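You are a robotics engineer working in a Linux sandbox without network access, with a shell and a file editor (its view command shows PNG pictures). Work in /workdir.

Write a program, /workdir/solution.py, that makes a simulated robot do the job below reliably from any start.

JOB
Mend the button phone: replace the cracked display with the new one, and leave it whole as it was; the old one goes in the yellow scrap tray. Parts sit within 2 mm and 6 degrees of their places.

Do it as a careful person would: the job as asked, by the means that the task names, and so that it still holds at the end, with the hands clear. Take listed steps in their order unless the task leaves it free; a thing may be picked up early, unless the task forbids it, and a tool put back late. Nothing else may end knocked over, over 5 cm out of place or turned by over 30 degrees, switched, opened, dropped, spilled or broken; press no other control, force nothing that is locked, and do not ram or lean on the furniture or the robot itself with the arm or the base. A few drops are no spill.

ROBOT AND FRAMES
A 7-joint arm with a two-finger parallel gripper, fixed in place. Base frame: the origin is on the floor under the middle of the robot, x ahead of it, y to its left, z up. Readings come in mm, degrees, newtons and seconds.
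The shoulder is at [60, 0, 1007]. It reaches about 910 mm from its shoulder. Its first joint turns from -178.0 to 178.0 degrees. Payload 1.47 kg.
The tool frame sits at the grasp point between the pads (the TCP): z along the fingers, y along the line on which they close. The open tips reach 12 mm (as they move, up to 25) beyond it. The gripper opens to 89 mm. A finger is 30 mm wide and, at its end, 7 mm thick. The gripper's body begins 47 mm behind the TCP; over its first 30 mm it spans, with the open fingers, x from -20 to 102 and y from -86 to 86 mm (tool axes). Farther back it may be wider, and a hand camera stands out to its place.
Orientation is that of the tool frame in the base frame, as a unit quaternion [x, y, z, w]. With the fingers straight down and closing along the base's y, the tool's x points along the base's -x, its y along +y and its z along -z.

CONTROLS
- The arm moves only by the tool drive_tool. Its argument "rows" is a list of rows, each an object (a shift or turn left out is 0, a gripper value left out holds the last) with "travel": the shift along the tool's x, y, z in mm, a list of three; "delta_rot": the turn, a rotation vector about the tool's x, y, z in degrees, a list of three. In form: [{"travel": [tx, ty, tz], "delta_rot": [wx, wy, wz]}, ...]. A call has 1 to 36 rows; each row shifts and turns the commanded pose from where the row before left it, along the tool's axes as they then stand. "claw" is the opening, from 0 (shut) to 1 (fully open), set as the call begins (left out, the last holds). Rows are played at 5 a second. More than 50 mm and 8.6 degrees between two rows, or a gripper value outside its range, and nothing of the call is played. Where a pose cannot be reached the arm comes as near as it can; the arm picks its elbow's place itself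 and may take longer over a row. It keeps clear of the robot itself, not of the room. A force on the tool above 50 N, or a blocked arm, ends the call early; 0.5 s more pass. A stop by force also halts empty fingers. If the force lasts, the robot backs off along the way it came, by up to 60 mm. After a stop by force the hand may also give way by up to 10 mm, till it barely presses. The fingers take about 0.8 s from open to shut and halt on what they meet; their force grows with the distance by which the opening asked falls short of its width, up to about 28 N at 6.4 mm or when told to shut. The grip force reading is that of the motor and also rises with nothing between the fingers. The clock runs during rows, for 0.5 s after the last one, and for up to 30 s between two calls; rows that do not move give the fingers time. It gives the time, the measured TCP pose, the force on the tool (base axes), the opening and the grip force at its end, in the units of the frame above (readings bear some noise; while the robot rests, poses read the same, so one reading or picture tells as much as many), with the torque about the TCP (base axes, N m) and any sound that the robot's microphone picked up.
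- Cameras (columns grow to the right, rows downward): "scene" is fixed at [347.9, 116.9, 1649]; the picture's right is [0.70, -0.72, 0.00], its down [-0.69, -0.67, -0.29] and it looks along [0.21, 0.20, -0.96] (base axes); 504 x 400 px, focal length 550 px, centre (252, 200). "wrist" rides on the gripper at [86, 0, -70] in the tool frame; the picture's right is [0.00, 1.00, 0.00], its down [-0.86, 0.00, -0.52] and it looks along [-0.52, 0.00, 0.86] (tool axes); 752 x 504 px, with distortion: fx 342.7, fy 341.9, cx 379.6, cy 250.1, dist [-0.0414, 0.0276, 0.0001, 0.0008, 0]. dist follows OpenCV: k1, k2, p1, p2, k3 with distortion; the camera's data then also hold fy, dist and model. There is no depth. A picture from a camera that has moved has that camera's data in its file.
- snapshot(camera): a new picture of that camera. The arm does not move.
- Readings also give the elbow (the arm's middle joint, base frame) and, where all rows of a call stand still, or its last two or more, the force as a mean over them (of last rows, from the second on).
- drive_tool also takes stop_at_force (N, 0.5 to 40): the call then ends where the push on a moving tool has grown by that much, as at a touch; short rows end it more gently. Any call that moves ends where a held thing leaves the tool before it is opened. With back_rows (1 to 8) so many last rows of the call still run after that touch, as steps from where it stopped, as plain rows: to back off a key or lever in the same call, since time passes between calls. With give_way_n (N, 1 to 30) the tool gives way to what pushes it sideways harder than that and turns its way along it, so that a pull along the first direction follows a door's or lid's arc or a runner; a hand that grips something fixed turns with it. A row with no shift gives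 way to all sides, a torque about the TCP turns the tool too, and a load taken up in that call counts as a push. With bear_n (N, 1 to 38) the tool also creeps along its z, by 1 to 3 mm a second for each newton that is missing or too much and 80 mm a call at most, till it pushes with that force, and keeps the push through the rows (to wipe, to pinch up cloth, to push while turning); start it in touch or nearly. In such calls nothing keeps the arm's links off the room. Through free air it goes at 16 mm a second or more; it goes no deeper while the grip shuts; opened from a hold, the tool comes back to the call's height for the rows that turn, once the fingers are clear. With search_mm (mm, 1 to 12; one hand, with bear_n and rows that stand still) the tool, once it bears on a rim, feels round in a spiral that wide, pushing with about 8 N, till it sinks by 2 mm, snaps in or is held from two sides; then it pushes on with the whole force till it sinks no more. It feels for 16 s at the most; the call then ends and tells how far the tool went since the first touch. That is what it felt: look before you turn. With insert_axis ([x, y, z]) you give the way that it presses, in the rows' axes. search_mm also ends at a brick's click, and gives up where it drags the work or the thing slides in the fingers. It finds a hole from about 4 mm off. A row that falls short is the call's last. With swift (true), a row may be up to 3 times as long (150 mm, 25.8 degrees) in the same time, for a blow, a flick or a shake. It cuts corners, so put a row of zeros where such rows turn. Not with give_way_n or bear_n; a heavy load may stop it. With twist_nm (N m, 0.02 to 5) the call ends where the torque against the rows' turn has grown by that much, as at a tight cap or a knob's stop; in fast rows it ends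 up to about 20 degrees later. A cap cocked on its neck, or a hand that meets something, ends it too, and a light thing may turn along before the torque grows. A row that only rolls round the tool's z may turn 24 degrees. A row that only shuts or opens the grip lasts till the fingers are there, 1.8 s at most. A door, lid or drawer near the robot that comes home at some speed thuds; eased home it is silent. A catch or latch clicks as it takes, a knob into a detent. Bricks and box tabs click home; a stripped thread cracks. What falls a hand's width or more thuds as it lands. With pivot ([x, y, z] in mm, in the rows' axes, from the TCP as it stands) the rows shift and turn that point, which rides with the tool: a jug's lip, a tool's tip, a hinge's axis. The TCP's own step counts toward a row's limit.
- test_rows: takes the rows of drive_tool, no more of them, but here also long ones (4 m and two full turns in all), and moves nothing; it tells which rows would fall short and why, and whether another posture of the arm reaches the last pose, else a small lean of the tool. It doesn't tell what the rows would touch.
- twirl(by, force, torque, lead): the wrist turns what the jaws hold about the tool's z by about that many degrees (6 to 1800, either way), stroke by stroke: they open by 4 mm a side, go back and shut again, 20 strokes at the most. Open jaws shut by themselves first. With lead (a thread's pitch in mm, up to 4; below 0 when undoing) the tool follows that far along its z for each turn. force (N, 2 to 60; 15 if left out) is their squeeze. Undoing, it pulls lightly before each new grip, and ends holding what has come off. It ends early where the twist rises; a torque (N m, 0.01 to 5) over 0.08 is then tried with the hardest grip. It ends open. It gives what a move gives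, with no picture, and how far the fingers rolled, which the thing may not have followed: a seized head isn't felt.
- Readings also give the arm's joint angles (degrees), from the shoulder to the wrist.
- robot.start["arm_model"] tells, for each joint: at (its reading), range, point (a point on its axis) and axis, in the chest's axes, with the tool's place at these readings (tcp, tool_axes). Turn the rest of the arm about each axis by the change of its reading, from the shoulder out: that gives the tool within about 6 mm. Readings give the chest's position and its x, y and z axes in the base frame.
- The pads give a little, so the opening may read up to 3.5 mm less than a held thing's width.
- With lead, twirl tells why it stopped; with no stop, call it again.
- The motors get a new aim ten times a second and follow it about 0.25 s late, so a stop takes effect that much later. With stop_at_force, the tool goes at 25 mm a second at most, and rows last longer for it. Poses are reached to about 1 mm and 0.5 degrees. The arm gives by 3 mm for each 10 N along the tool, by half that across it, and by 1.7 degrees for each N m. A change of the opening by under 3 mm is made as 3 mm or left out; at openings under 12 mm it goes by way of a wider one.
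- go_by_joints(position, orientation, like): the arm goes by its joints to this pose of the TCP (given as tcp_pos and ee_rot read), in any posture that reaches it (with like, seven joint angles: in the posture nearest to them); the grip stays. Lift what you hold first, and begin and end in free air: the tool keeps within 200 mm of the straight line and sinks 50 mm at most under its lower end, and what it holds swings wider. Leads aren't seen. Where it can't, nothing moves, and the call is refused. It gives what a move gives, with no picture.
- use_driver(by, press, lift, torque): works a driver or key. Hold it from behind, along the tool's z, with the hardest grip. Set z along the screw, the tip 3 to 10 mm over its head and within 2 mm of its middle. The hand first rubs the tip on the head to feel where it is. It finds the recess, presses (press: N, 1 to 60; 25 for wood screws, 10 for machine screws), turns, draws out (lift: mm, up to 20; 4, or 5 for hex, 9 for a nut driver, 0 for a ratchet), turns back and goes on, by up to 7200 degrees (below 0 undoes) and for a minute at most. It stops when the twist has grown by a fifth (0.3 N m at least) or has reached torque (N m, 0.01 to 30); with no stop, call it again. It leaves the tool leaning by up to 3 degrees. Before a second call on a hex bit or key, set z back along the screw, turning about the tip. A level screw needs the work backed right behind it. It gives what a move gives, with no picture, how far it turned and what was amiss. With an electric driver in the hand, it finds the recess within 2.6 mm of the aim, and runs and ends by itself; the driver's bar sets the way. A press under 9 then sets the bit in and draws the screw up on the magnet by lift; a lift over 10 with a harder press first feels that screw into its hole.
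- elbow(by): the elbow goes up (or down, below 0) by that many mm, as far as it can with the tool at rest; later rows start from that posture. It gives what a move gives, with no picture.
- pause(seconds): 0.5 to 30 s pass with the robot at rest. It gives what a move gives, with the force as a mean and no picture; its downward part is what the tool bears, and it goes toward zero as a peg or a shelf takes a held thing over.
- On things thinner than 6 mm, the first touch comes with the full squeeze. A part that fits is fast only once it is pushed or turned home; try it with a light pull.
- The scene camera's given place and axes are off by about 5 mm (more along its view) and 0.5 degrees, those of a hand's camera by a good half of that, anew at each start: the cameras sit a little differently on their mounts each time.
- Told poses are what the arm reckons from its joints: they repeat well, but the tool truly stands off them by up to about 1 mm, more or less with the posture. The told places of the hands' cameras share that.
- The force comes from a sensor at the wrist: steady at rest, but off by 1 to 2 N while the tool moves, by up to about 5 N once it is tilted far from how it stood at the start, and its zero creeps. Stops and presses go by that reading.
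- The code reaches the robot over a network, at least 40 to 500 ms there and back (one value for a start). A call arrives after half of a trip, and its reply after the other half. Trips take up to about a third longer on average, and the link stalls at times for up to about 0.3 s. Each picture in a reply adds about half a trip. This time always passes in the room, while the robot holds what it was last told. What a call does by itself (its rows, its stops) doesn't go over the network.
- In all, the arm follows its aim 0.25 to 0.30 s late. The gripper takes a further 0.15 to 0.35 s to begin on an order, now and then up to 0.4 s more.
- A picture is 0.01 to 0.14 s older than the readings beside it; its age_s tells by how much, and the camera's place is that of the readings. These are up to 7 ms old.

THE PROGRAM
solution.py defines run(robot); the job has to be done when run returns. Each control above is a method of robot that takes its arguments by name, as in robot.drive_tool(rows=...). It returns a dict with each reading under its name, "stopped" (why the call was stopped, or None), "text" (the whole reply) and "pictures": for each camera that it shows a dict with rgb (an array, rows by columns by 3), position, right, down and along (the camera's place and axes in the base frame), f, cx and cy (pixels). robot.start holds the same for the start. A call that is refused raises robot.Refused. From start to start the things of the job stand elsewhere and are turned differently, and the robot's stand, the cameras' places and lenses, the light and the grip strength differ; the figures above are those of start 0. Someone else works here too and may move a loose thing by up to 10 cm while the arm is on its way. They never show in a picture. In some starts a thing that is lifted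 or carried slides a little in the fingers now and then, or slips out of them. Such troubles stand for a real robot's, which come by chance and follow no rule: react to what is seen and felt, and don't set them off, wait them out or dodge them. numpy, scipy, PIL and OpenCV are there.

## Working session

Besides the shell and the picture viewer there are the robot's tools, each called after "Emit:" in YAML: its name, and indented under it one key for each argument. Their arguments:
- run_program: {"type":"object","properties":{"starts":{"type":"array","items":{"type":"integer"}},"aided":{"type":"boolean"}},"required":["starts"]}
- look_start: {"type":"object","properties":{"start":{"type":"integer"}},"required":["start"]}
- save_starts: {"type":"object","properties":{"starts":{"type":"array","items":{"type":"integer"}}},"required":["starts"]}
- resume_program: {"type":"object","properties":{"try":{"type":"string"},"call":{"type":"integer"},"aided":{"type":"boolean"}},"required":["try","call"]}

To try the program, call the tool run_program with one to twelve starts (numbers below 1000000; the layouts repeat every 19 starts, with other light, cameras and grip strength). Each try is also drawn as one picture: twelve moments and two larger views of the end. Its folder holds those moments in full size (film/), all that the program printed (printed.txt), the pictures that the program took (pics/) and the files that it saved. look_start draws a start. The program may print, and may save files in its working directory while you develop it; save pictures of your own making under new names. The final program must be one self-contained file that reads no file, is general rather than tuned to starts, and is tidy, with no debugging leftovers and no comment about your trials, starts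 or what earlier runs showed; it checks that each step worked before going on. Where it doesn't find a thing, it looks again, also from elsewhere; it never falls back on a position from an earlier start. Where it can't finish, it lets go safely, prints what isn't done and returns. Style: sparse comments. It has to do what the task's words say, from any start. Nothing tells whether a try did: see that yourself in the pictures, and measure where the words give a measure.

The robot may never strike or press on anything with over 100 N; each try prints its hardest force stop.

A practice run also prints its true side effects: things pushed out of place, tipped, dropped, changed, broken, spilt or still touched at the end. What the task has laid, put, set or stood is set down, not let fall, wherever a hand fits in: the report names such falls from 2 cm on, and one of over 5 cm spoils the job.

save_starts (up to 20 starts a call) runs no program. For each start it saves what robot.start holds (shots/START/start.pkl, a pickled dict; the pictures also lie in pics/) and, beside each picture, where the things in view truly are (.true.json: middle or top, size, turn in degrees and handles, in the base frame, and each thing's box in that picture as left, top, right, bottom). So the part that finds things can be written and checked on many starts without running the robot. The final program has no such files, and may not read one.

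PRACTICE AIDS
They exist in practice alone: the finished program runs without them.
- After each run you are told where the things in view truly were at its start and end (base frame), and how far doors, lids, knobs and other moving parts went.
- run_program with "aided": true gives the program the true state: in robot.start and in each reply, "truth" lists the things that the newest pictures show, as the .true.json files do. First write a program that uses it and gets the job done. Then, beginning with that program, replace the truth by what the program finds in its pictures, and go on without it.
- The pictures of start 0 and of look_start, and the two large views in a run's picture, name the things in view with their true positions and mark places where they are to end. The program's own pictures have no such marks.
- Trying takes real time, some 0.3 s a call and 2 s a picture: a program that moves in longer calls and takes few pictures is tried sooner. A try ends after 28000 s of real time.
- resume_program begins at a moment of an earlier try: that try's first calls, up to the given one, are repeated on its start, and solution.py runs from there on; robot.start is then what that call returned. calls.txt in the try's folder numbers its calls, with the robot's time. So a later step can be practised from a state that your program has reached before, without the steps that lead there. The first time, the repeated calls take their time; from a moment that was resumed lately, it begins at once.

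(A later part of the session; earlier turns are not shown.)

```bash
cd /workdir/dev && ls && cat p5_arm.py
```

```text
V0.pkl
ba.py
base.py
build.sh
draw.py
e1.py
e2.py
e3.py
e4.py
e5.py
e6.py
e7.py
ed.py
final.py
fing.py
fing2.py
geo.py
geo2.py
hooks.py
kin.py
lay.py
lg.sh
mk.py
mo.py
o1.py
old
ortho.py
p1_head.py
p2_shapes.py
p3_view.py
p4_find.py
p5_arm.py
p6_job.py
pnp.py
rv.py
show.py
state.tmp
t1.py
t2.py
t3.py
t4.py
t5.py
t6.py
t7.py
t8.py
x0.npy
x1.py
class Failure(Exception):
    """The job cannot go on."""


class Setback(Exception):
    """A step went wrong and has to be begun anew."""


class Arm:
    """The hand's pose has its origin at the TCP, z up the fingers and y away from the camera."""
    TO_TOOL = pose(yaw=90) @ np.diag([-1., 1, -1, 1])
    FULL_OPENING, REACH, SHOULDER = 88.9, 715., np.array([60., 0])

    def __init__(self, robot):
        self.robot = robot
        self.note(robot.start)
        self.mount = inv(self.hand) @ told_camera(self.picture('wrist'))

    def note(self, reply):
        tool = pose(*reply['tcp_pos'])
        tool[:3, :3] = Rotation.from_quat(reply['ee_rot']).as_matrix()
        self.hand, self.opening, self.reply = tool @ inv(self.TO_TOOL), reply['grip_width'], reply

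    def picture(self, camera):
        return self.robot.snapshot(camera=camera)['pictures'][camera]

    def look(self):
        x, z = self.opening / 2, -tip_depth(self.opening)
        fingers = [(side, low, high) for side in (self.hand, self.hand @ pose(yaw=180))
                   for low, high in (((x + 1.3, -16, z), (x + 10, 16, z + 45)),
                                     ((x + 2, -21, z + 32), (x + 45, 21, z + 90)))]
        return View(self.picture('wrist'), self.hand @ self.mount, fingers)

    def calibrate(self):
        """Find where the camera truly sits from the outlines of the fingers at several openings."""
        sights = []
        for opening in (88, 70, 52, 36, 24):
            self.grip(opening)
            sights.append((View(self.picture('wrist'), np.eye(4)), placed(inv(self.mount), finger_shape(self.opening))))
        fits = [fit(sights, np.eye(4), (5, 5, 9, .4, .4, .4), 12, (x, y, z, 0, 0, 0))
                for x in (-4, 0, 4) for y in (-4, 0, 4) for z in (-8, 0, 8)]
        error, share = max(fits, key=lambda entry: entry[1])
        if share > .5:
            self.mount = self.mount @ inv(error)
        self.grip(self.FULL_OPENING)
        return share > .5

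    def bearing(self, T):
        x, y = T[:2, 3] - self.SHOULDER
        return np.degrees(np.arctan2(y, x))

    def reaches(self, T):
        return 250 < norm(T[:2, 3] - self.SHOULDER) < self.REACH

    def swing(self, target):
        """Go by the joints into a posture with the elbow up and the last joint clear of its end."""
        tool = target @ self.TO_TOOL
        for _ in range(2):
            try:
                return self.note(self.robot.go_by_joints(
                    position=tool[:3, 3].tolist(), orientation=Rotation.from_matrix(tool[:3, :3]).as_quat().tolist(),
                    like=[self.bearing(target) + 28, 35, -36, 96, 30, 60, 150]))
            except self.robot.Refused:
                for yaw in self.detour(target):
                    self.move(pose(*self.hand[:3, 3], yaw))
                self.move(target)

    def follow(self, ways, **options):
        """Drive through poses given as offsets from the present one; tell whether the call was stopped."""
        poses = [twist(way) @ self.TO_TOOL for way in (np.zeros(6), *ways, ways[-1], ways[-1])]
        steps = [offset(a, b).round(4) for a, b in zip(poses, poses[1:])]
        rows = [{'travel': step[:3].tolist(), 'delta_rot': step[3:].tolist()} for step in steps]
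        self.note(self.robot.drive_tool(rows=rows, **options))
        return self.reply['stopped'] is not None

    def move(self, target, pace=22., **options):
        way = offset(self.hand, target)
        length, angle = norm(way[:3]), norm(way[3:])
        count = int(min(max(.8 * np.sqrt(length), length / pace, angle / 5.7 + 1.5), 32))
        u = np.arange(1, count + 1) / count
        return self.follow(np.outer(u * u * (3 - 2 * u), way), **options)

    def nudge(self, target, slack):
        """Correct the axes that are off by more than slack; tell whether there were any."""
        way = offset(self.hand, target)
        axes = abs(way) > slack
        if axes.any():
            # Small moves are rounded to whole steps, so go out by several and come back.
            self.follow([axes * np.array([3.7, 3.7, 3.7, 1.6, 1.6, 1.6]), axes * way * np.where(abs(way) > 1, 1, .7)])
        return axes.any()

    def push(self, depth, force, creep=0.):
        """Go along the fingers by depth and then slowly by creep; tell whether a force ended it."""
        steps = np.r_[np.linspace(0, depth, min(int(abs(depth) / 2.5) + 2, 16))[1:],
                      np.linspace(depth, depth + creep, min(int(creep / .6) + 1, 20))[1:]]
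        return self.follow(np.outer(steps, [0, 0, -1, 0, 0, 0]), stop_at_force=force)

    def grip(self, opening):
        self.follow([np.zeros(6)], claw=float(np.clip(opening / self.FULL_OPENING, 0, 1)))

    def detour(self, target):
        """Headings that take the hand the long way round, where its last joint would meet its end on the short one."""
        turn = yaw_of(inv(self.hand) @ target)
        joint = self.reply['joint angles'][6] - turn + self.bearing(target) - self.bearing(self.hand)
        return [yaw_of(self.hand) + (turn + 360 * np.sign(joint)) * k / 3 for k in (1, 2, 3) if abs(joint) > 183]
```

```bash
cd /workdir/dev && cat p6_job.py
```

```text
class Part:
    def __init__(self, name, shape, size, seat, tips, lift=11., squeeze=3.8):
        self.name, self.shape, (self.width, self.length, self.height) = name, shape, size
        self.seat = pose(0, *seat)                                  # y and z of its place in what bears it
        self.grasp = raised(pose(0, *tips), tip_depth(self.width))  # y and z of the fingertips on it
        self.lift = lift                                            # how high over the board it is carried
        self.squeeze = squeeze                                      # how far the grip is told to close into it
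        self.pose = self.in_hand = self.span = None
        self.seated, self.misfits, self.misses = False, 0, 0

    def sag(self, T):
        """How far its lowest corner lies under its middle."""
        return (abs(T[2, 0]) * self.width + abs(T[2, 1]) * self.length) / 2

    @property
    def leans(self):
        return self.pose is not None and self.shape is not EARPIECE and tilt_of(self.pose) > 7


class Repair:
    LYING, HELD, FIXED = (5, 5, 5, 4, 4, 5), (.5, 3, 3, 2, 1.5, .5), (1, 1, .4, .05, .05, .2)
    LEANS = [(size * np.cos(a), size * np.sin(a)) for size in (16, 34, 54) for a in np.arange(8) * np.pi / 4]
    CLEAR = 27.  # height over the board at which the empty fingers pass everything

    def __init__(self, robot):
        self.robot, self.arm = robot, Arm(robot)
        self.cover = Part('front cover', COVER, (49, 113, 12.8), (-.2, -4.1), (0, 2.5), lift=19, squeeze=9)
        self.keypad = Part('keypad', KEYPAD, (40, 53, 4.5), (-25.7, -.2), (-3.5, .6))
        self.earpiece = Part('earpiece', EARPIECE, (14, 7, 3.1), (23.1, 3.75), (0, .8), lift=8, squeeze=2)
        self.bezel = Part('bezel', BEZEL, (37, 56, 3.6), (25.1, 0), (2.5, 0), lift=8)
        self.old = Part('cracked display', DISPLAY, (34, 44, 3), (20.8, 0), (-.9, -.3))
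        self.new = Part('new display', DISPLAY, (34, 44, 3), (20.8, 0), (-.9, -.6))
        self.layers = [self.new, self.bezel, self.earpiece, self.keypad, self.cover]
        self.phone = self.tint = self.held = None
        self.scrapped = False

    # Finding things

    def find_phone(self):
        pictures = self.robot.start['pictures']
        for turn in (0, -30, 70, -100):
            if turn:
                pivot = pose(*Arm.SHOULDER)
                self.arm.swing(pivot @ pose(yaw=turn) @ inv(pivot) @ self.arm.hand)
                pictures = {name: self.arm.picture(name) for name in pictures}
            for name in ('scene', 'wrist'):
                view = View(pictures[name])
                for height in (780, 710, 850, 640):
                    found, share = search(view, PHONE, pose(450, 0, height), 550, (9, 9, 40, .3, .3, 5))[0]
                    if share > .7 and self.confirm_phone(level(found)):
                        return
        raise Failure('the phone was not found')

    def confirm_phone(self, guess):
        if np.cos(np.radians(yaw_of(guess) + 90 - self.arm.bearing(guess))) < 0:
            guess = guess @ pose(yaw=180)
        self.arm.swing(guess @ pose(-30, -110, 170))
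        if not self.arm.calibrate():
            self.arm.move(guess @ pose(0, -60, 170))
            if not self.arm.calibrate():
                raise Failure('the hand camera does not show the fingers')
        self.arm.move(guess @ pose(0, -30, 110))
        view = self.arm.look()
        found, share = search(view, PHONE, guess, 50, (9, 9, 20, .2, .2, 5))[0]
        if share < .65:
            return False
        self.phone = level(found)
        self.tint = table_tint(view, self.phone)
        for part in (self.old, *self.layers[1:]):
            part.pose, part.seated = self.seat_of(part), True
        return True

    def seat_of(self, part):
        return (self.bezel.pose if part is self.earpiece else self.phone) @ part.seat

    def find_seat(self, view, part):
        """The part's seat as this picture shows it."""
        half = np.array([part.width, part.length]) / 2
        view.blocks.append((part.pose, (*-half, 0), (*half, 3)))
        if part is self.earpiece:
            self.bezel.pose, share = refine(view, BEZEL, level(self.bezel.pose), self.FIXED, tries=4)
        else:
            landmarks = JIG if part in (self.cover, self.keypad) else BOARD
            self.phone, share = refine(view, landmarks, level(self.phone), self.FIXED, tries=4)
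        view.blocks.pop()
        if share < .35:
            raise Setback(f'the place of the {part.name} is not seen')
        return self.seat_of(part)

    def spot(self, view, part, around, radius):
        """The part's pose if the picture shows it lying or leaning, on the table or as high up as the phone."""
        fits = []
        for tilts, needed in (([(0, 0)], .85), (self.LEANS, .72)):
            for height in np.arange(TABLE, 10, 10):
                fits += search(view, part.shape, level(around, self.phone[2, 3] + height), radius, self.LYING, tilts)
            for found, share in sorted(fits, key=lambda entry: -entry[1]):
                if share > needed and self.may_be(view, part, found):
                    return found
        return None

    def may_be(self, view, part, found):
        if not TABLE - 6 < found[2, 3] - self.phone[2, 3] < 13:
            return False
        if part.shape is DISPLAY:
            return is_cracked(view, found) == (part is self.old)
        if part is self.earpiece:
            return is_gilt(view, found)
        return part is not self.bezel or is_grey(view, found)

    def lookouts(self, near):
        """Pictures of the table from above, beginning near a place."""
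        self.arm.grip(Arm.FULL_OPENING)
        x, y = offset(self.phone, near)[:2]
        grid = [(u, v) for u in (-260, -130, 0, 130, 240) for v in (-10, -110)]
        for u, v in [(x, min(y, 0))] + sorted(grid, key=lambda place: np.hypot(place[0] - x, place[1] - y)):
            target = self.phone @ pose(u, v, 110)
            if self.arm.reaches(target):
                self.travel(self.easy(target))
                yield self.arm.look()

    def find(self, part):
        """Bring the open hand over the part, wherever it lies now; a leaning part need only be seen."""
        for _ in range(6):
            above = level(part.pose, self.phone[2, 3] + self.CLEAR) @ part.grasp
            self.travel(self.facing_bench(above @ pose(*above[:3, :2].T @ part.pose[:3, 2] * 30))
                        if part.leans else above)
            self.arm.grip(Arm.FULL_OPENING if part.leans else max(part.width, 34) + 22)
            view = self.arm.look()
            found, share = refine(view, part.shape, part.pose, self.LYING)
            if share < .8 or not self.may_be(view, part, found):
                found = self.spot(view, part, part.pose, 120)
            if found is None:
                found, view = self.seek(part, part.pose)
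            part.pose, away = found, offset(self.arm.hand, level(found, self.phone[2, 3] + self.CLEAR) @ part.grasp)
            if part.leans or norm(away[:3]) < 4 and abs(away[5]) < 3:
                return view
        raise Failure(f'the {part.name} is not seen in one place')

    def seek(self, part, near):
        for view in self.lookouts(near):
            found = self.spot(view, part, self.arm.hand, 150)
            if found is not None:
                return found, view
        raise Failure(f'the {part.name} was not found face up')

    def seek_tray(self):
        tint = table_tint(View(self.robot.start['pictures']['scene']), self.phone)
        hint = find_tray(View(self.arm.picture('scene')), self.phone, tint)
        for view in self.lookouts(self.phone if hint is None else hint):
            tray = find_tray(view, self.phone, self.tint)
            if tray is not None:
                return tray
        raise Failure('the scrap tray was not found')

    def seek_room(self, part):
        # The earpiece lies loose in the bezel, so the bezel goes no farther than to the keypad's place.
        if part is self.bezel and not self.awkward(part):
            return [self.phone @ pose(y=-32.3)]
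        self.arm.grip(Arm.FULL_OPENING)
        for x, margin in product((-50, 60), (20, 14)):
            self.travel(self.phone @ pose(x, -115, 190))
            half_size = part.width / 2 + margin, max(part.length / 2, 15) + 2
            if self.awkward(part) and part is not self.cover:
                half_size = part.length / 2 + margin, part.length / 2 + margin
            places = list(filter(self.arm.reaches, free_places(self.arm.look(), self.phone, self.tint, half_size)))
            if places:
                return places
        raise Failure(f'there is no room for the {part.name}')

    # Checks

    def on_phone(self, part):
        x, y, z = offset(self.phone, part.pose)[:3]
        return z > TABLE + 10 and max(abs(x) - 25, abs(y) - 57) < part.length / 2

    def in_the_way(self, part):
        if part is self.earpiece and part.seated:
            return False
        if part is self.bezel and apply(inv(self.phone) @ part.pose, BEZEL[:, :3])[:, 1].max() < -3.3:
            return False
        return self.on_phone(part)

    def awkward(self, part):
        """Whether the part leans, or lies so that the usual grip fails."""
        return part.leans or part.misses >= 2 and (part.misses >= 6 or not self.on_phone(part))

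    def sits(self, part, view, gap=0.):
        """Whether the part lies square in its seat, with no corner higher than gap."""
        if part is self.earpiece:
            return self.pocket_filled(view)
        part.pose, share = refine(view, part.shape, part.pose, self.LYING)
        misfit = inv(self.find_seat(view, part)) @ part.pose
        x, y, z = misfit[:3, 3]
        square = abs(x) < .9 and abs(y) < 1.3 and abs(yaw_of(misfit)) < 2
        return share > .6 and square and z + part.sag(misfit) < gap + .95

    def pocket_filled(self, view, play=1.):
        bezel, share = refine(view, BEZEL, self.bezel.pose, self.FIXED, tries=4)
        seat = bezel @ self.earpiece.seat if share > .7 else self.seat_of(self.earpiece)
        found, share = refine(view, EARPIECE, seat, (1, 1, .02, 8, 8, 5), tries=4)
        misfit = inv(seat) @ found
        square = norm(misfit[:2, 3]) < play and tilt_of(misfit) < 5 * play and abs(yaw_of(misfit)) < 5 * play
        return share > .6 and square and is_gilt(view, found)

    def check_earpiece(self, view, play=1.):
        """See whether the earpiece has stayed in the bezel."""
        if self.earpiece.seated:
            self.earpiece.pose, self.earpiece.seated = self.seat_of(self.earpiece), self.pocket_filled(view, play)

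    def in_tray(self, tray):
        x, y, z = offset(tray, self.old.pose)[:3]
        return abs(x) < 42 and abs(y) < 52 and z + self.old.sag(self.old.pose) < 20

    def check_grip(self):
        part = self.held
        if part:
            part.pose = self.arm.hand @ part.in_hand
            if self.arm.opening < part.span - .6 * part.squeeze:
                self.held = None
                raise Setback(f'the {part.name} slipped out')

    def watch(self):
        """See how the held part sits in the fingers."""
        part, view = self.held, self.arm.look()
        sigma = (.5, 2, .1, 4, 1.5, 1) if part is self.earpiece else self.HELD
        found, share = refine(view, part.shape, part.pose, sigma)
        if share < .7:
            found, share = refine(view, part.shape, part.pose, (.5, 6, 4, 9, 3, 1), 5, 60)
        if share < .55 or offset(self.arm.hand, found)[2] + part.height < -tip_depth(part.width):
            raise Setback(f'the {part.name} is not seen in the fingers')
        part.pose, part.in_hand = found, inv(self.arm.hand) @ found
        return view

    # Moving things

    def easy(self, target):
        """The target, turned as far as it takes to keep the last joint off its end."""
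        lead = (yaw_of(target) + 90 - self.arm.bearing(target) + 90) % 360 - 90
        return target @ pose(yaw=max(0, 4 - lead))

    def facing_bench(self, target):
        return self.easy(pose(*target[:3, 3], yaw_of(self.phone)))

    def travel(self, target):
        """Go up first and down last, so that the hand passes over everything; make long turns in the open."""
        arm = self.arm
        rise = target[2, 3] - arm.hand[2, 3]
        if rise > 1.5:
            self.go(raised(arm.hand, rise))
        for yaw in arm.detour(target):
            self.go(pose(*apply(self.phone, (-20, -90, 0))[:2], arm.hand[2, 3], yaw))
        if rise < -3:
            self.go(raised(target, -rise))
        self.go(target)

    def go(self, target):
        wary = self.held or abs(yaw_of(inv(self.phone) @ target)) > 60
        stopped = self.arm.move(target, **{'stop_at_force': 5} if wary else {})
        self.check_grip()
        if stopped:
            raise Setback('the hand met something on its way')

    def push(self, depth, force, creep=0.):
        touched = self.arm.push(depth, force, creep)
        self.check_grip()
        return touched

    def close_on(self, part, span):
        part.seated = False
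        self.arm.grip(span - part.squeeze)
        if not -.6 * part.squeeze < self.arm.opening - span < 1.5:
            part.misses += 1
            raise Setback(f'the fingers did not close on the {part.name}')
        self.held, part.in_hand, part.span = part, inv(self.arm.hand) @ part.pose, span

    def lift(self, part):
        depth = part.pose[2, 3] - part.sag(part.pose) - self.phone[2, 3] - part.lift
        if self.push(min(depth, -4), 32 if part is self.cover else 6):
            raise Setback(f'the {part.name} does not come up')

    def feel_floor(self, part):
        """A picture tells the height of a small part poorly, so touch what it lies on."""
        arm = self.arm
        ray = part.pose[:3, 3] - (arm.hand @ arm.mount)[:3, 3]
        if arm.push(0, 2.5, creep=12):
            error = arm.hand[2, 3] - tip_depth(arm.opening) - part.pose[2, 3]
            part.pose = pose(*ray * error / ray[2]) @ part.pose

    def pick(self, part):
        """Take the part that the hand stands over and lift it to its carrying height."""
        arm, small = self.arm, part is self.earpiece
        if part.leans:
            raise Setback(f'the {part.name} does not lie flat')
        arm.grip(part.width + 10)
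        for height, slack in ((6, (.3, 1, 9, .7, .7, .5)), (0, (9, .5, .45, 9, 9, 9))):
            if small and not height:
                self.feel_floor(part)
            upright = small or tilt_of(part.pose) < 1.5
            target = (level(part.pose) if upright else part.pose) @ part.grasp @ pose(z=height)
            if arm.move(target, pace=3.5 if height else 1.2, stop_at_force=4):
                if offset(part.pose, arm.hand)[2] - tip_depth(part.width) > part.height - 1.8:
                    part.misses += 2
                    raise Setback(f'the fingers do not get down beside the {part.name}')
            else:
                for _ in range(3):
                    arm.nudge(target, slack)
            sigma = (2, 2, .1, 4, 4, 5) if small and not height else self.LYING
            found, share = refine(arm.look(), part.shape, part.pose, sigma)
            if share < .6 or norm(offset(part.pose, found)[:2]) > 3:
                raise Setback(f'the {part.name} is no longer under the hand')
            part.pose = found
        self.close_on(part, part.width)
        self.lift(part)
        self.watch()

    def pick_awkward(self, part):
        """Take the part between the fingers' corners, by the sides that are most nearly level or else the others."""
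        axes, normal = part.pose[:3, :2].T, part.pose[:3, 2]
        lengthwise = (abs(axes[1, 2]) < abs(axes[0, 2]) or not part.leans) != part.misses % 2 and part is not self.cover
        across, span = (axes[1], part.length) if lengthwise else (axes[0], part.width)
        across = across * np.sign(across @ self.phone[:3, :3] @ (.2, 1, 0))
        ahead = np.cross((0, 0, 1), across) / norm(across[:2])
        corner = pose(*part.pose[:3, 3] + 3 * normal)
        corner[:3, :3] = np.c_[across, ahead, np.cross(across, ahead)]
        target = corner @ pose(0, np.clip(80 * normal @ ahead, -10, 10), tip_depth(span) - 5)
        self.arm.grip(span + 12)
        self.travel(target @ pose(z=self.phone[2, 3] + self.CLEAR + 5 - corner[2, 3]))
        self.arm.move(target, pace=2, stop_at_force=3)
        self.close_on(part, span)
        self.go(pose(*6 * normal) @ self.arm.hand)
        self.lift(part)

    def carry(self, goal):
        part, stops = self.held, [goal]
        if part is self.cover:
            # Leave and meet the phone lengthwise, so that the long cover cannot tip over its side.
            stops.insert(0, self.phone @ pose(y=min(offset(self.phone, T)[1] for T in (part.pose, goal))))
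        height = self.phone[2, 3] + part.lift + part.sag(part.in_hand)
        for stop in stops:
            self.travel(level(stop, height) @ inv(level(part.in_hand)))

    def set_down(self, goal):
        """Lower the held part till it rests; tell whether it rests at the goal's height."""
        part = self.held
        sag = 1.3 * part.sag(part.pose)
        touched = self.push(max(part.pose[2, 3] - sag - goal[2, 3] - 4, 0), 2.5, creep=9 + sag)
        return touched and part.pose[2, 3] - sag < goal[2, 3] + 2.5

    def open_hand(self):
        part, self.held = self.held, None
        self.arm.grip(self.arm.opening + 10)
        if part and part.leans:
            part.pose = raised(level(part.pose), -part.sag(part.pose))

    def rise(self):
        height = self.phone[2, 3] + self.CLEAR + 24 - self.arm.hand[2, 3]
        if height > 1:
            self.arm.move(raised(self.arm.hand, height))

    def align(self):
        """Bring the held part to where a straight push along the fingers seats it."""
        arm, part = self.arm, self.held
        for slack in np.linspace(.26, .5, 7):
            view = self.watch()
            seat = self.find_seat(view, part)
            landing = pose(*arm.hand[:3, 2] * (seat[2, 3] - part.pose[2, 3])) @ part.pose
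            turn_slack = slack * max(1, 44 / max(part.width, part.length))
            if not arm.nudge(level(seat) @ inv(level(landing)) @ arm.hand, np.repeat((slack, turn_slack), 3)):
                break
            self.check_grip()
        return view

    def press_home(self):
        """Push the cover down by its side rails till it snaps in."""
        self.go(self.seat_of(self.cover) @ pose(0, 9, 18 + tip_depth(33)))
        self.arm.grip(33)
        for force in (25, 33):
            self.arm.push(2, force, creep=force)
            if 'snap' in self.arm.reply['text']:
                break
        self.rise()

    # The steps

    def lay_aside(self, part):
        places = self.seek_room(part)
        view = self.find(part)
        if part is self.earpiece:
            part.seated = self.pocket_filled(view)
        awkward = self.awkward(part)
        if awkward:
            self.pick_awkward(part)
        elif self.in_the_way(part):
            self.pick(part)
        else:
            return
        for _ in range(4):
            place = places[0]
            self.carry(place)
            if not awkward:
                self.watch()
            if self.set_down(place):
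                self.open_hand()
                part.misses = 0
                if part is self.bezel:
                    self.check_earpiece(self.find(part))
                return
            places = [other for other in places if norm(other[:2, 3] - place[:2, 3]) > 50] or places
        raise Setback(f'the {part.name} does not come to rest')

    def scrap(self, part):
        tray = self.seek_tray()
        self.find(part)
        if not self.in_tray(tray):
            self.pick(part)
            for _ in range(4):
                self.carry(self.facing_bench(tray))
                tray = find_tray(self.watch(), self.phone, self.tint)
                if tray is None:
                    self.carry(self.seat_of(part))
                    raise Setback('the scrap tray is no longer there')
                if norm(offset(tray, part.pose)[:2]) < 8:
                    break
            if not self.set_down(raised(tray, 4)):
                raise Setback('the display does not rest on the floor of the tray')
            self.open_hand()
            tray = find_tray(self.find(part), self.phone, self.tint)
        self.scrapped = tray is not None and self.in_tray(tray)

    def put_in(self, part):
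        if part.pose is None:
            part.pose, _ = self.seek(part, self.phone @ pose(130))
        view = self.find(part)
        gap = 1.5 if part is self.cover else 0
        if not (self.on_phone(part) and self.sits(part, view, gap)):
            self.pick(part)
            self.carry(self.seat_of(part))
            view = self.align()
            if part is self.cover:
                self.check_earpiece(view, play=2.5)
                if not self.earpiece.seated:
                    raise Setback('the earpiece is no longer in its place')
            self.set_down(self.seat_of(part))
            self.open_hand()
            view = self.arm.look()
            if not self.sits(part, view, gap):
                self.misfit(part)
        if part is self.bezel:
            self.check_earpiece(view)
        if part is self.cover:
            self.press_home()
            if not self.sits(part, self.find(part)):
                self.misfit(part)
        part.seated = True

    def misfit(self, part):
        """After two misfits the layers under the part are in doubt as well."""
        part.misfits += 1
        if part.misfits % 2 == 0 and part is not self.earpiece:
            below = [layer for layer in self.layers[:self.layers.index(part)] if layer is not self.earpiece]
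            for layer in below[-part.misfits // 2:]:
                layer.seated = False
        raise Setback(f'the {part.name} did not go into its place')

    def next_step(self):
        """Clear the way to the lowest layer that is not right, then put that layer in."""
        for index, layer in enumerate(self.layers):
            if not layer.seated:
                step, part = (self.put_in, layer) if self.scrapped else (self.scrap, self.old)
                above = [other for other in self.layers[index + 1:] if other.leans or self.in_the_way(other)]
                if above:
                    return self.lay_aside, above[-1]
                return self.lay_aside if self.awkward(part) else step, part
        return None, None

    def let_go(self):
        """Leave whatever is held on something that bears it."""
        if self.held:
            self.arm.push(0, 3, creep=60)
            self.held.pose = self.arm.hand @ self.held.in_hand
        self.open_hand()

    def mend(self):
        self.find_phone()
        step, part = self.next_step()
        for _ in range(36):
            if step is None:
                return self.travel(self.phone @ pose(0, -100, 170))
            try:
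                step(part)
                step, part = self.next_step()
            except Setback as trouble:
                print(f'Trying again: {trouble}.')
                self.let_go()
                step = self.take_stock
            self.rise()
        raise Failure('too many steps went wrong')

    def take_stock(self, part):
        if part.pose is not None:
            view = self.find(part)
            if part is self.bezel:
                self.check_earpiece(view, play=2)

    def run(self):
        try:
            self.mend()
        except (Failure, Setback, self.robot.Refused) as trouble:
            left = ['scrapping the old display'] * (not self.scrapped)
            left += [f'fitting the {part.name}' for part in self.layers if not part.seated]
            print(f'Stopped: {trouble}. Not done:', ', '.join(left) or 'moving the hand away')
            self.let_go()
            if self.phone is not None:
                self.rise()


def run(robot):
    Repair(robot).run()
```

```bash
cd /workdir/dev && cat p1_head.py p3_view.py p4_find.py; cat hooks.py; cat lg.sh
```

```text
"""Replace the cracked display of the button phone.

Cover, keypad and bezel (with the earpiece in it) are lifted off and laid aside, the cracked display goes to the
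scrap tray, and the phone is built up again round the new one. Things are found by fitting edge models to the
pictures. Lengths are in mm and angles in degrees; a pose is a 4 x 4 matrix whose y runs to the top of the phone.
"""
from functools import lru_cache
from itertools import product
from math import atan2

import cv2
import numpy as np
from scipy.spatial.transform import Rotation

inv, norm = np.linalg.inv, np.linalg.norm


def pose(x=0., y=0., z=0., yaw=0.):
    c, s = np.cos(np.radians(yaw)), np.sin(np.radians(yaw))
    return np.array([[c, -s, 0, x], [s, c, 0, y], [0, 0, 1, z], [0, 0, 0, 1]], float)


def twist(v):
    T = pose(*v[:3])
    T[:3, :3] = Rotation.from_rotvec(v[3:6], degrees=True).as_matrix()
    return T


def offset(A, B):
    """Shift and rotation vector from A to B, in the axes of A."""
    D = inv(A) @ B
    return np.r_[D[:3, 3], Rotation.from_matrix(D[:3, :3]).as_rotvec(degrees=True)]


def apply(T, points):
    return np.asarray(points, float) @ T[:3, :3].T + T[:3, 3]


def yaw_of(T):
    return np.degrees(np.arctan2(T[1, 0], T[0, 0]))


def tilt_of(T):
    return np.degrees(np.arccos(min(T[2, 2], 1.)))


def level(T, z=None):
    return pose(T[0, 3], T[1, 3], T[2, 3] if z is None else z, yaw_of(T))


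def raised(T, dz):
    return pose(z=dz) @ T
def told_camera(picture):
    camera = pose(*picture['position'])
    axes = np.array([picture['right'], picture['down'], picture['along']], float).T
    camera[:3, :3] = Rotation.from_matrix(axes).as_matrix()
    return camera


class View:
    """A picture in linear light, its camera's pose and the blocks (pose, low and high corner) that hide parts of it."""

    def __init__(self, picture, camera=None, blocks=()):
        self.rgb = (np.asarray(picture['rgb'], np.float32) / 255) ** 2.2
        self.camera = told_camera(picture) if camera is None else camera
        self.focal = np.array([picture['f'], picture.get('fy', picture['f'])])
        self.centre = np.array([picture['cx'], picture['cy']])
        self.dist = picture.get('dist', np.zeros(5))
        self.blocks = list(blocks)

    def project(self, points):
        q = apply(inv(self.camera), points)
        depth = np.maximum(q[..., 2], 1.)
        x, y = np.clip(q[..., 0] / depth, -3, 3), np.clip(q[..., 1] / depth, -3, 3)
        k1, k2, p1, p2, k3 = self.dist
        r = x * x + y * y
        g = 1 + r * (k1 + r * (k2 + r * k3))
        bent = [x * g + 2 * p1 * x * y + p2 * (r + 2 * x * x), y * g + 2 * p2 * x * y + p1 * (r + 2 * y * y)]
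        return np.stack(bent, -1) * self.focal + self.centre

    def sample(self, uv, method=cv2.INTER_CUBIC):
        uv = uv.astype(np.float32)
        return cv2.remap(self.rgb, uv[..., 0], uv[..., 1], method, borderMode=cv2.BORDER_CONSTANT)

    def colours(self, T, points):
        """Log colours of points given in the frame T."""
        uv = self.project(apply(T, points))
        return np.log(self.sample(uv.reshape(len(uv), -1, 2), cv2.INTER_LINEAR) + .01).reshape(np.shape(points))

    def plan(self, T, cells, cell):
        """The plane of T on a square grid, y by x, as if seen from above."""
        steps = cell * np.arange(-cells, cells + 1)
        return self.colours(T, np.stack(np.broadcast_arrays(steps, steps[:, None], 0), -1))

    def visible(self, shape, T):
        """The samples of a shape at T that show; a wall that faces the camera is outlined by its foot."""
        shape = shape.copy()
        toward = apply(inv(T), self.camera[:3, 3]) - shape[:, :3]
        shape[:, 2] -= shape[:, 9] * (toward[:, 0] * shape[:, 4] > toward[:, 1] * shape[:, 3])
        points = apply(T, shape[:, :3])
        uv = self.project(points)
        seen = ((uv > 5) & (uv < np.array(self.rgb.shape[1::-1]) - 6)).all(-1)
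        for frame, low, high in self.blocks:
            eye = apply(inv(frame), self.camera[:3, 3])
            ray = apply(inv(frame), points) - eye + 1e-9
            a, b = (np.array(low) - eye) / ray, (np.array(high) - eye) / ray
            seen &= np.minimum(a, b).max(-1) > np.minimum(np.maximum(a, b).min(-1), 1)
        return shape[seen]

    def edges(self, shape, T, reach):
        """For each sample, the best edge within reach pixels across it: its place, normal and strength."""
        uv = self.project(apply(T, shape[:, :3]))
        along = self.project(apply(T, shape[:, :3] + .2 * shape[:, 3:6])) - uv
        along /= norm(along, axis=1, keepdims=True) + 1e-9
        normal = np.stack([along[:, 1], -along[:, 0]], 1)
        steps = np.arange(-reach - 1.5, reach + 1.51, .5)
        path = uv[:, None] + steps[:, None] * normal[:, None]
        profile = sum(self.sample(path + k * along[:, None]) for k in (-1, 0, 1)).clip(0) / 3
        slope = norm(profile[:, 4:] + profile[:, 3:-1] - profile[:, 1:-3] - profile[:, :-4], axis=2)
        before, here, after, steps = slope[:, :-2], slope[:, 1:-1], slope[:, 2:], steps[3:-3]
        contrast = np.log((profile[:, 5:-1] + .005) / (profile[:, 1:-5] + .005))
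        signed = (contrast * shape[:, None, 6:9]).sum(2)
        strength = np.where(shape[:, 6:9].any(1)[:, None], signed, .5 * norm(contrast, axis=2))
        peaks = np.where((here >= before) & (here > after), strength, 0)
        best = np.arange(len(uv)), np.argmax(np.minimum(peaks, .5) / (1 + (steps / reach) ** 2), 1)
        shift = .25 * (after - before)[best] / np.maximum((2 * here - before - after)[best], 1e-9)
        return uv + (steps[best[1]] + np.clip(shift, -.5, .5))[:, None] * normal, normal, peaks[best]


def fit(sights, start, sigma, reach=6., nudge=(0, 0, 0, 0, 0, 0)):
    """The pose near start that lays each (view, shape) on its edges, and the share of samples that meet one."""
    change, prior = np.array(nudge, float), np.diag(1 / np.square(np.array(sigma, float)))
    total = sum(len(shape) for _, shape in sights)
    for reach in np.round(2 * np.r_[reach, np.geomspace(reach, 1.5, 4), 1.5]) / 2:
        T = start @ twist(change)
        nudged = [start @ twist(change + step) for step in .01 * np.eye(6)]
        rows, shown = [np.zeros((0, 8))], 0
        for view, shape in sights:
            shape = view.visible(shape, T)
            shown += len(shape)
            if len(shape):
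                uv, normal, strength = view.edges(shape, T, reach)
                gaps = np.array([((uv - view.project(apply(P, shape[:, :3]))) * normal).sum(1) for P in [T] + nudged])
                rows.append(np.c_[np.clip(strength / .2 - .4, 0, 1), gaps[0], (gaps[0] - gaps[1:]).T / .01])
        rows = np.vstack(rows)
        trust, gap, slope, step = rows[:, 0], rows[:, 1], rows[:, 2:], np.zeros(6)
        for width in reach * np.array([.6, .4, .25, .2, .2]):
            weighted = slope.T * trust / (1 + ((gap - slope @ step) / width) ** 2) / (.3 * reach) ** 2
            step = np.linalg.solve(weighted @ slope + prior, weighted @ gap - prior @ change)
        change += step
    return start @ twist(change), trust @ np.exp(-((gap - slope @ step) / .8) ** 4) / max(shown, .4 * total)


def refine(view, shape, start, sigma, scatter=1., tries=10):
    """The best of several fits that begin a little apart, since parallel edges can trap a single one."""
    nudges = np.random.default_rng(0).uniform(-1, 1, (tries, 6)) * np.minimum(sigma, 2) * scatter
    fits = [fit([(view, shape)], start, sigma, reach) for reach in (3, 6)]
    fits += [fit([(view, shape)], start, sigma, 4, nudge) for nudge in nudges]
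    return max(fits, key=lambda entry: entry[1])


def candidates(view, shape, around, radius, tilts):
    """Poses at the height of around at which the picture's edges run most like the shape's."""
    cell = max(1., 1.3 * norm(view.camera[:3, 3] - around[:3, 3]) / view.focal[0])
    shape = shape[np.linspace(0, len(shape) - 1, min(len(shape), 70)).astype(int)]
    inner, margin = int(radius / cell), int(norm(shape[:, :3], axis=1).max() / cell) + 1

    @lru_cache(None)
    def gradient(z, colour):
        plan = cv2.GaussianBlur(view.plan(raised(around, z), inner + margin, cell), (0, 0), .6)
        if any(colour):
            plan = plan @ np.float32(colour)
        gx, gy = (np.atleast_3d(cv2.Sobel(plan, -1, k, 1 - k, ksize=1)) for k in (1, 0))
        size = np.sqrt((gx * gx + gy * gy).sum(2, keepdims=True) + .02 * gx.shape[2])
        return gx / size, gy / size

    @lru_cache(None)
    def match(z, wall, colour, sector):
        across = 0
        for gx, gy in (gradient(height, colour) for height in {z, z - wall}):
            part = gy * np.float32(np.cos(sector * np.pi / 8)) - gx * np.float32(np.sin(sector * np.pi / 8))
            across = np.maximum(across, part[..., 0] if any(colour) else norm(part, axis=2))
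        return cv2.dilate(np.uint8(255 * across * across * across), np.ones((3, 3)))

    found = []
    for yaw, tilt in product(np.linspace(0, 360, int(2.4 * margin), endpoint=False), tilts):
        turn = pose(yaw=yaw) @ twist([0, 0, 0, *tilt, 0])
        score = np.zeros((inner + 1, inner + 1), np.uint16)
        for x, y, z, dx, dy, _, *colour, wall in placed(turn, shape).tolist():
            layer = match(3 * round(z / 3), 3 * round(wall / 3), tuple(colour), round(atan2(dy, dx) * 8 / np.pi) % 16)
            score += layer[margin + round(y / cell)::2, margin + round(x / cell)::2][:inner + 1, :inner + 1]
        for _ in range(2):
            _, best, _, (u, v) = cv2.minMaxLoc(score)
            found.append((best, pose((2 * u - inner) * cell, (2 * v - inner) * cell) @ turn))
            cv2.circle(score, (u, v), margin // 3, 0, -1)
    kept = []
    for _, T in sorted(found, key=lambda entry: -entry[0]):
        if len(kept) < 5 and all(norm(offset(T, other)) > 15 for other in kept):
            kept.append(T)
    return [around @ T for T in kept]


def search(view, shape, around, radius, sigma, tilts=((0, 0),)):
    """Fitted poses of the shape with their shares, the best first."""
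    fits = [refine(view, shape, T, sigma, tries=4) for T in candidates(view, shape, around, radius, tilts)]
    return sorted(fits, key=lambda entry: -entry[1])


def is_cracked(view, display):
    screen = view.plan(display @ pose(0, 2, 3.2), 24, .5).mean(2)
    streaks = cv2.GaussianBlur(screen, (0, 0), 1) - cv2.GaussianBlur(screen, (0, 0), 4)
    return np.percentile(streaks, 92) > .1


def is_grey(view, bezel):
    face = view.colours(bezel, BEZEL_FACE[:, :3])
    shade = face.mean(1)
    return np.mean((norm(face - shade[:, None], axis=1) < .6) & (abs(shade - np.median(shade)) < 1)) > .8


def is_gilt(view, earpiece):
    top = view.colours(earpiece, box(4, -.5, .5, 3.3, ANY, 'nf')[:, :3]).mean(0)
    rim = view.colours(earpiece, box(6.2, -3.5, 0, 3.1, ANY, 'n')[:, :3]).mean(0)
    return top[1] - top[2] > .7 and .1 < top[0] - top[1] < 1 and top[1] - rim[1] > .8


def table_tint(view, phone):
    """Log colour of the table, taken on a ring round the jig."""
    ring = box(47, -92, 92, TABLE, ANY, 'nrl')
    ring = view.visible(np.vstack([ring, box(70, -110, 0, TABLE, ANY, 'n', pitch=.5)]), phone)
    return np.median(view.colours(phone, ring[:, :3]), 0)


def find_tray(view, phone, tint):
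    plan = view.plan(phone @ pose(z=TABLE + 11), 200, 2.) - tint
    yellow = np.uint8((plan[..., 1] - plan[..., 2] > .4) & (abs(plan[..., 0] - plan[..., 1] + .1) < .35))
    yellow = cv2.morphologyEx(yellow, cv2.MORPH_OPEN, np.ones((5, 5)))
    for outline in cv2.findContours(yellow, cv2.RETR_EXTERNAL, cv2.CHAIN_APPROX_SIMPLE)[0]:
        (x, y), sides, _ = cv2.minAreaRect(2 * (outline - 200))
        if min(sides) > 45 and max(sides) < 160:
            found, share = search(view, TRAY, level(phone) @ pose(x, y, TABLE), 36, (9, 9, 2, .2, .2, 5))[0]
            if share > .5:
                return found
    return None


def free_places(view, phone, tint, half_size):
    """Places on bare table with room for a rectangle, the handiest first."""
    plan = cv2.medianBlur(np.float32(view.plan(phone @ pose(z=TABLE), 150, 2.) - tint), 5)
    shade = plan.mean(2)
    bare = np.uint8((norm(plan - shade[..., None], axis=2) < .22) & (abs(shade - .3) < 1.5))
    bare &= cv2.morphologyEx(shade, cv2.MORPH_GRADIENT, np.ones((3, 3))) < .4
    steps = 2. * np.arange(-150, 151)
    places = []
    for yaw, (across, along) in ((0, half_size), (90, half_size[::-1])):
        fits = cv2.erode(bare, np.ones((int(along) | 1, int(across) | 1)), borderValue=0)
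        room = 2 * cv2.distanceTransform(fits, cv2.DIST_L2, 3)
        cost = np.hypot(steps, steps[:, None] + 130) + 2 * yaw - 8 * np.minimum(room, 8)
        places += [(cost[v, u], steps[u], steps[v], yaw) for v, u in np.argwhere(fits) if steps[v] < -40]
    return [phone @ pose(x, y, TABLE, yaw) for _, x, y, yaw in sorted(places)]




# ---- development hooks ----
import pickle as _pk, sys as _sys, traceback as _tb
cv2.setNumThreads(1)
_L = open('log.txt', 'w', buffering=1); _S = dict(n=0, job=None, fits=[], pics=[], truth={}, calls=0)
def _log(*a): print(*a, file=_L)
def _f(v, d=2): return '[' + ' '.join(f'{x:.{d}f}' for x in v) + ']'
def _who():
    f, out = _sys._getframe(2), []
    while f is not None:
        if f.f_code.co_qualname.startswith('Repair.') and f.f_code.co_name not in ('run', 'mend', 'go', 'push'): out.append(f.f_code.co_name)
        f = f.f_back
    return '/'.join(out[::-1][-3:])
def _rel(T):
    j = _S['job']
    return offset(j.phone if j is not None and j.phone is not None else np.eye(4), T)
_KEYS = ('t', 'tcp_pos', 'ee_rot', 'ft_force', 'wrist_torque', 'grip_width', 'finger_force', 'joint angles', 'elbow', 'chest position', 'chest axes', 'truth', "joints allow a turn about the tool's z of", 'mean force')
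class _Robot:
    def __init__(s, r): s.r, s.start, s.Refused = r, r.start, r.Refused
    def __getattr__(s, name):
        def call(**k):
            d = getattr(s.r, name)(**k); _S['calls'] += 1
            if name == 'snapshot':
                _S['n'] += 1; p = dict(d['pictures'][k['camera']])
                cv2.imwrite(f"v{_S['n']:03d}.png", p.pop('rgb')[..., ::-1]); _S['pics'].append(p)
                for t in d.get('truth') or []:
                    key = (t.get('centre'), t.get('yaw'), t.get('tilt'))
                    if 'centre' in t and 'cell' not in t['name'] and _S['truth'].get(t['name']) != key:
                        _S['truth'][t['name']] = key; _S.setdefault('sizes', {})[t['name']] = t; _log('      truth', t['name'], _f(_rel(pose(*t['centre'], t['yaw']))[[0, 1, 2, 5]], 1), t.get('tilt'))
            elif 'tcp_pos' in d:
                extra = [l[:110] for l in d['text'].split('\n') if l.split(':')[0] not in _KEYS]
                extra = ['TOUCH' if 'changed by as much' in l else l for l in extra]
                T = pose(*d['tcp_pos']); T[:3, :3] = Rotation.from_quat(d['ee_rot']).as_matrix()
                _log(f"{_S['calls']} {d['t']:.0f}s {_who()}", _f(_rel(T @ inv(Arm.TO_TOOL)), 1), 'F', _f(d['ft_force'], 1), 'w', d['grip_width'], d['finger_force'], 'J', _f(np.array(d['joint angles'])[[2, 3, 6]], 0), *extra)
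            return d
        return call
_refine, _search, _cracked = refine, search, is_cracked
def _name(shape): return next((k for k, v in globals().items() if v is shape), '?')
def _rec(view, shape, T, q, start, tag, more=''):
    j = _S['job']
    _S['fits'].append(dict(n=_S['n'], shape=_name(shape), T=T, q=q, start=start, camera=view.camera, blocks=view.blocks, who=tag, phone=j.phone, hand=j.arm.hand))
    _log(f"   v{_S['n']} {tag} {_name(shape)} {q:.2f}", _f(_rel(T)), 'hand', _f(offset(j.arm.hand, T)), more)
def refine(view, shape, start, *a, **k):
    T, q = _refine(view, shape, start, *a, **k)
    if _sys._getframe(1).f_code.co_qualname.startswith('Repair.'): _rec(view, shape, T, q, start, _who())
    return T, q
def search(view, shape, around, *a, **k):
    r = _search(view, shape, around, *a, **k); _rec(view, shape, *r[0], around, _who() + ':search', _f([q for _, q in r])); return r
def is_cracked(view, T):
    s = view.plan(T @ pose(0, 2, 3.2), 24, .5).mean(2); _log('      streaks %.3f' % np.percentile(cv2.GaussianBlur(s, (0, 0), 1) - cv2.GaussianBlur(s, (0, 0), 4), 92)); return _cracked(view, T)
def _wrap(cls, name, after):
    old = getattr(cls, name)
    def new(s, *a, **k):
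        r = old(s, *a, **k); after(s, r); return r
    setattr(cls, name, new)
_wrap(Repair, 'next_step', lambda s, r: _log('== STEP', r[0] and r[0].__name__, r[1] and r[1].name))
_cs = Repair.sits
def _sits(s, part, *a):
    r = _cs(s, part, *a); _log('== SEAT', part.name, r, _f(offset(s.seat_of(part), part.pose))); return r
Repair.sits = _sits
_rp = Repair.find_seat
def _refit(s, view, part):
    r = _rp(s, view, part); _log('      MISFIT', _f(offset(r, part.pose))); return r
Repair.find_seat = _refit
_wrap(Repair, 'pocket_filled', lambda s, r: _log('== POCKET', r))
_wrap(Arm, 'calibrate', lambda s, r: _log('      MOUNT', r, _f(s.mount[:3, 3])))
_wrap(Setback, '__init__', lambda s, r: _log('!! SETBACK', s.args))
_wrap(Failure, '__init__', lambda s, r: _log('!! FAILURE', s.args))
def run(robot):
    _S['job'] = Repair(_Robot(robot))
    try: _S['job'].run()
    except Exception: _log('!! CRASH', _tb.format_exc()); raise
    finally: _pk.dump(dict(fits=_S['fits'], pics=_S['pics'], sizes=_S.get('sizes')), open('fits.pkl', 'wb'))
#!/bin/sh
# lg.sh run pattern : compact log lines
grep -E "${2:-==|!!}" /workdir/runs/$1/log.txt | sed -e 's/ J \[[^]]*\]//' -e 's/lay_aside\///; s/put_in\///; s/scrap\///' | cut -c1-${3:-150}
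```

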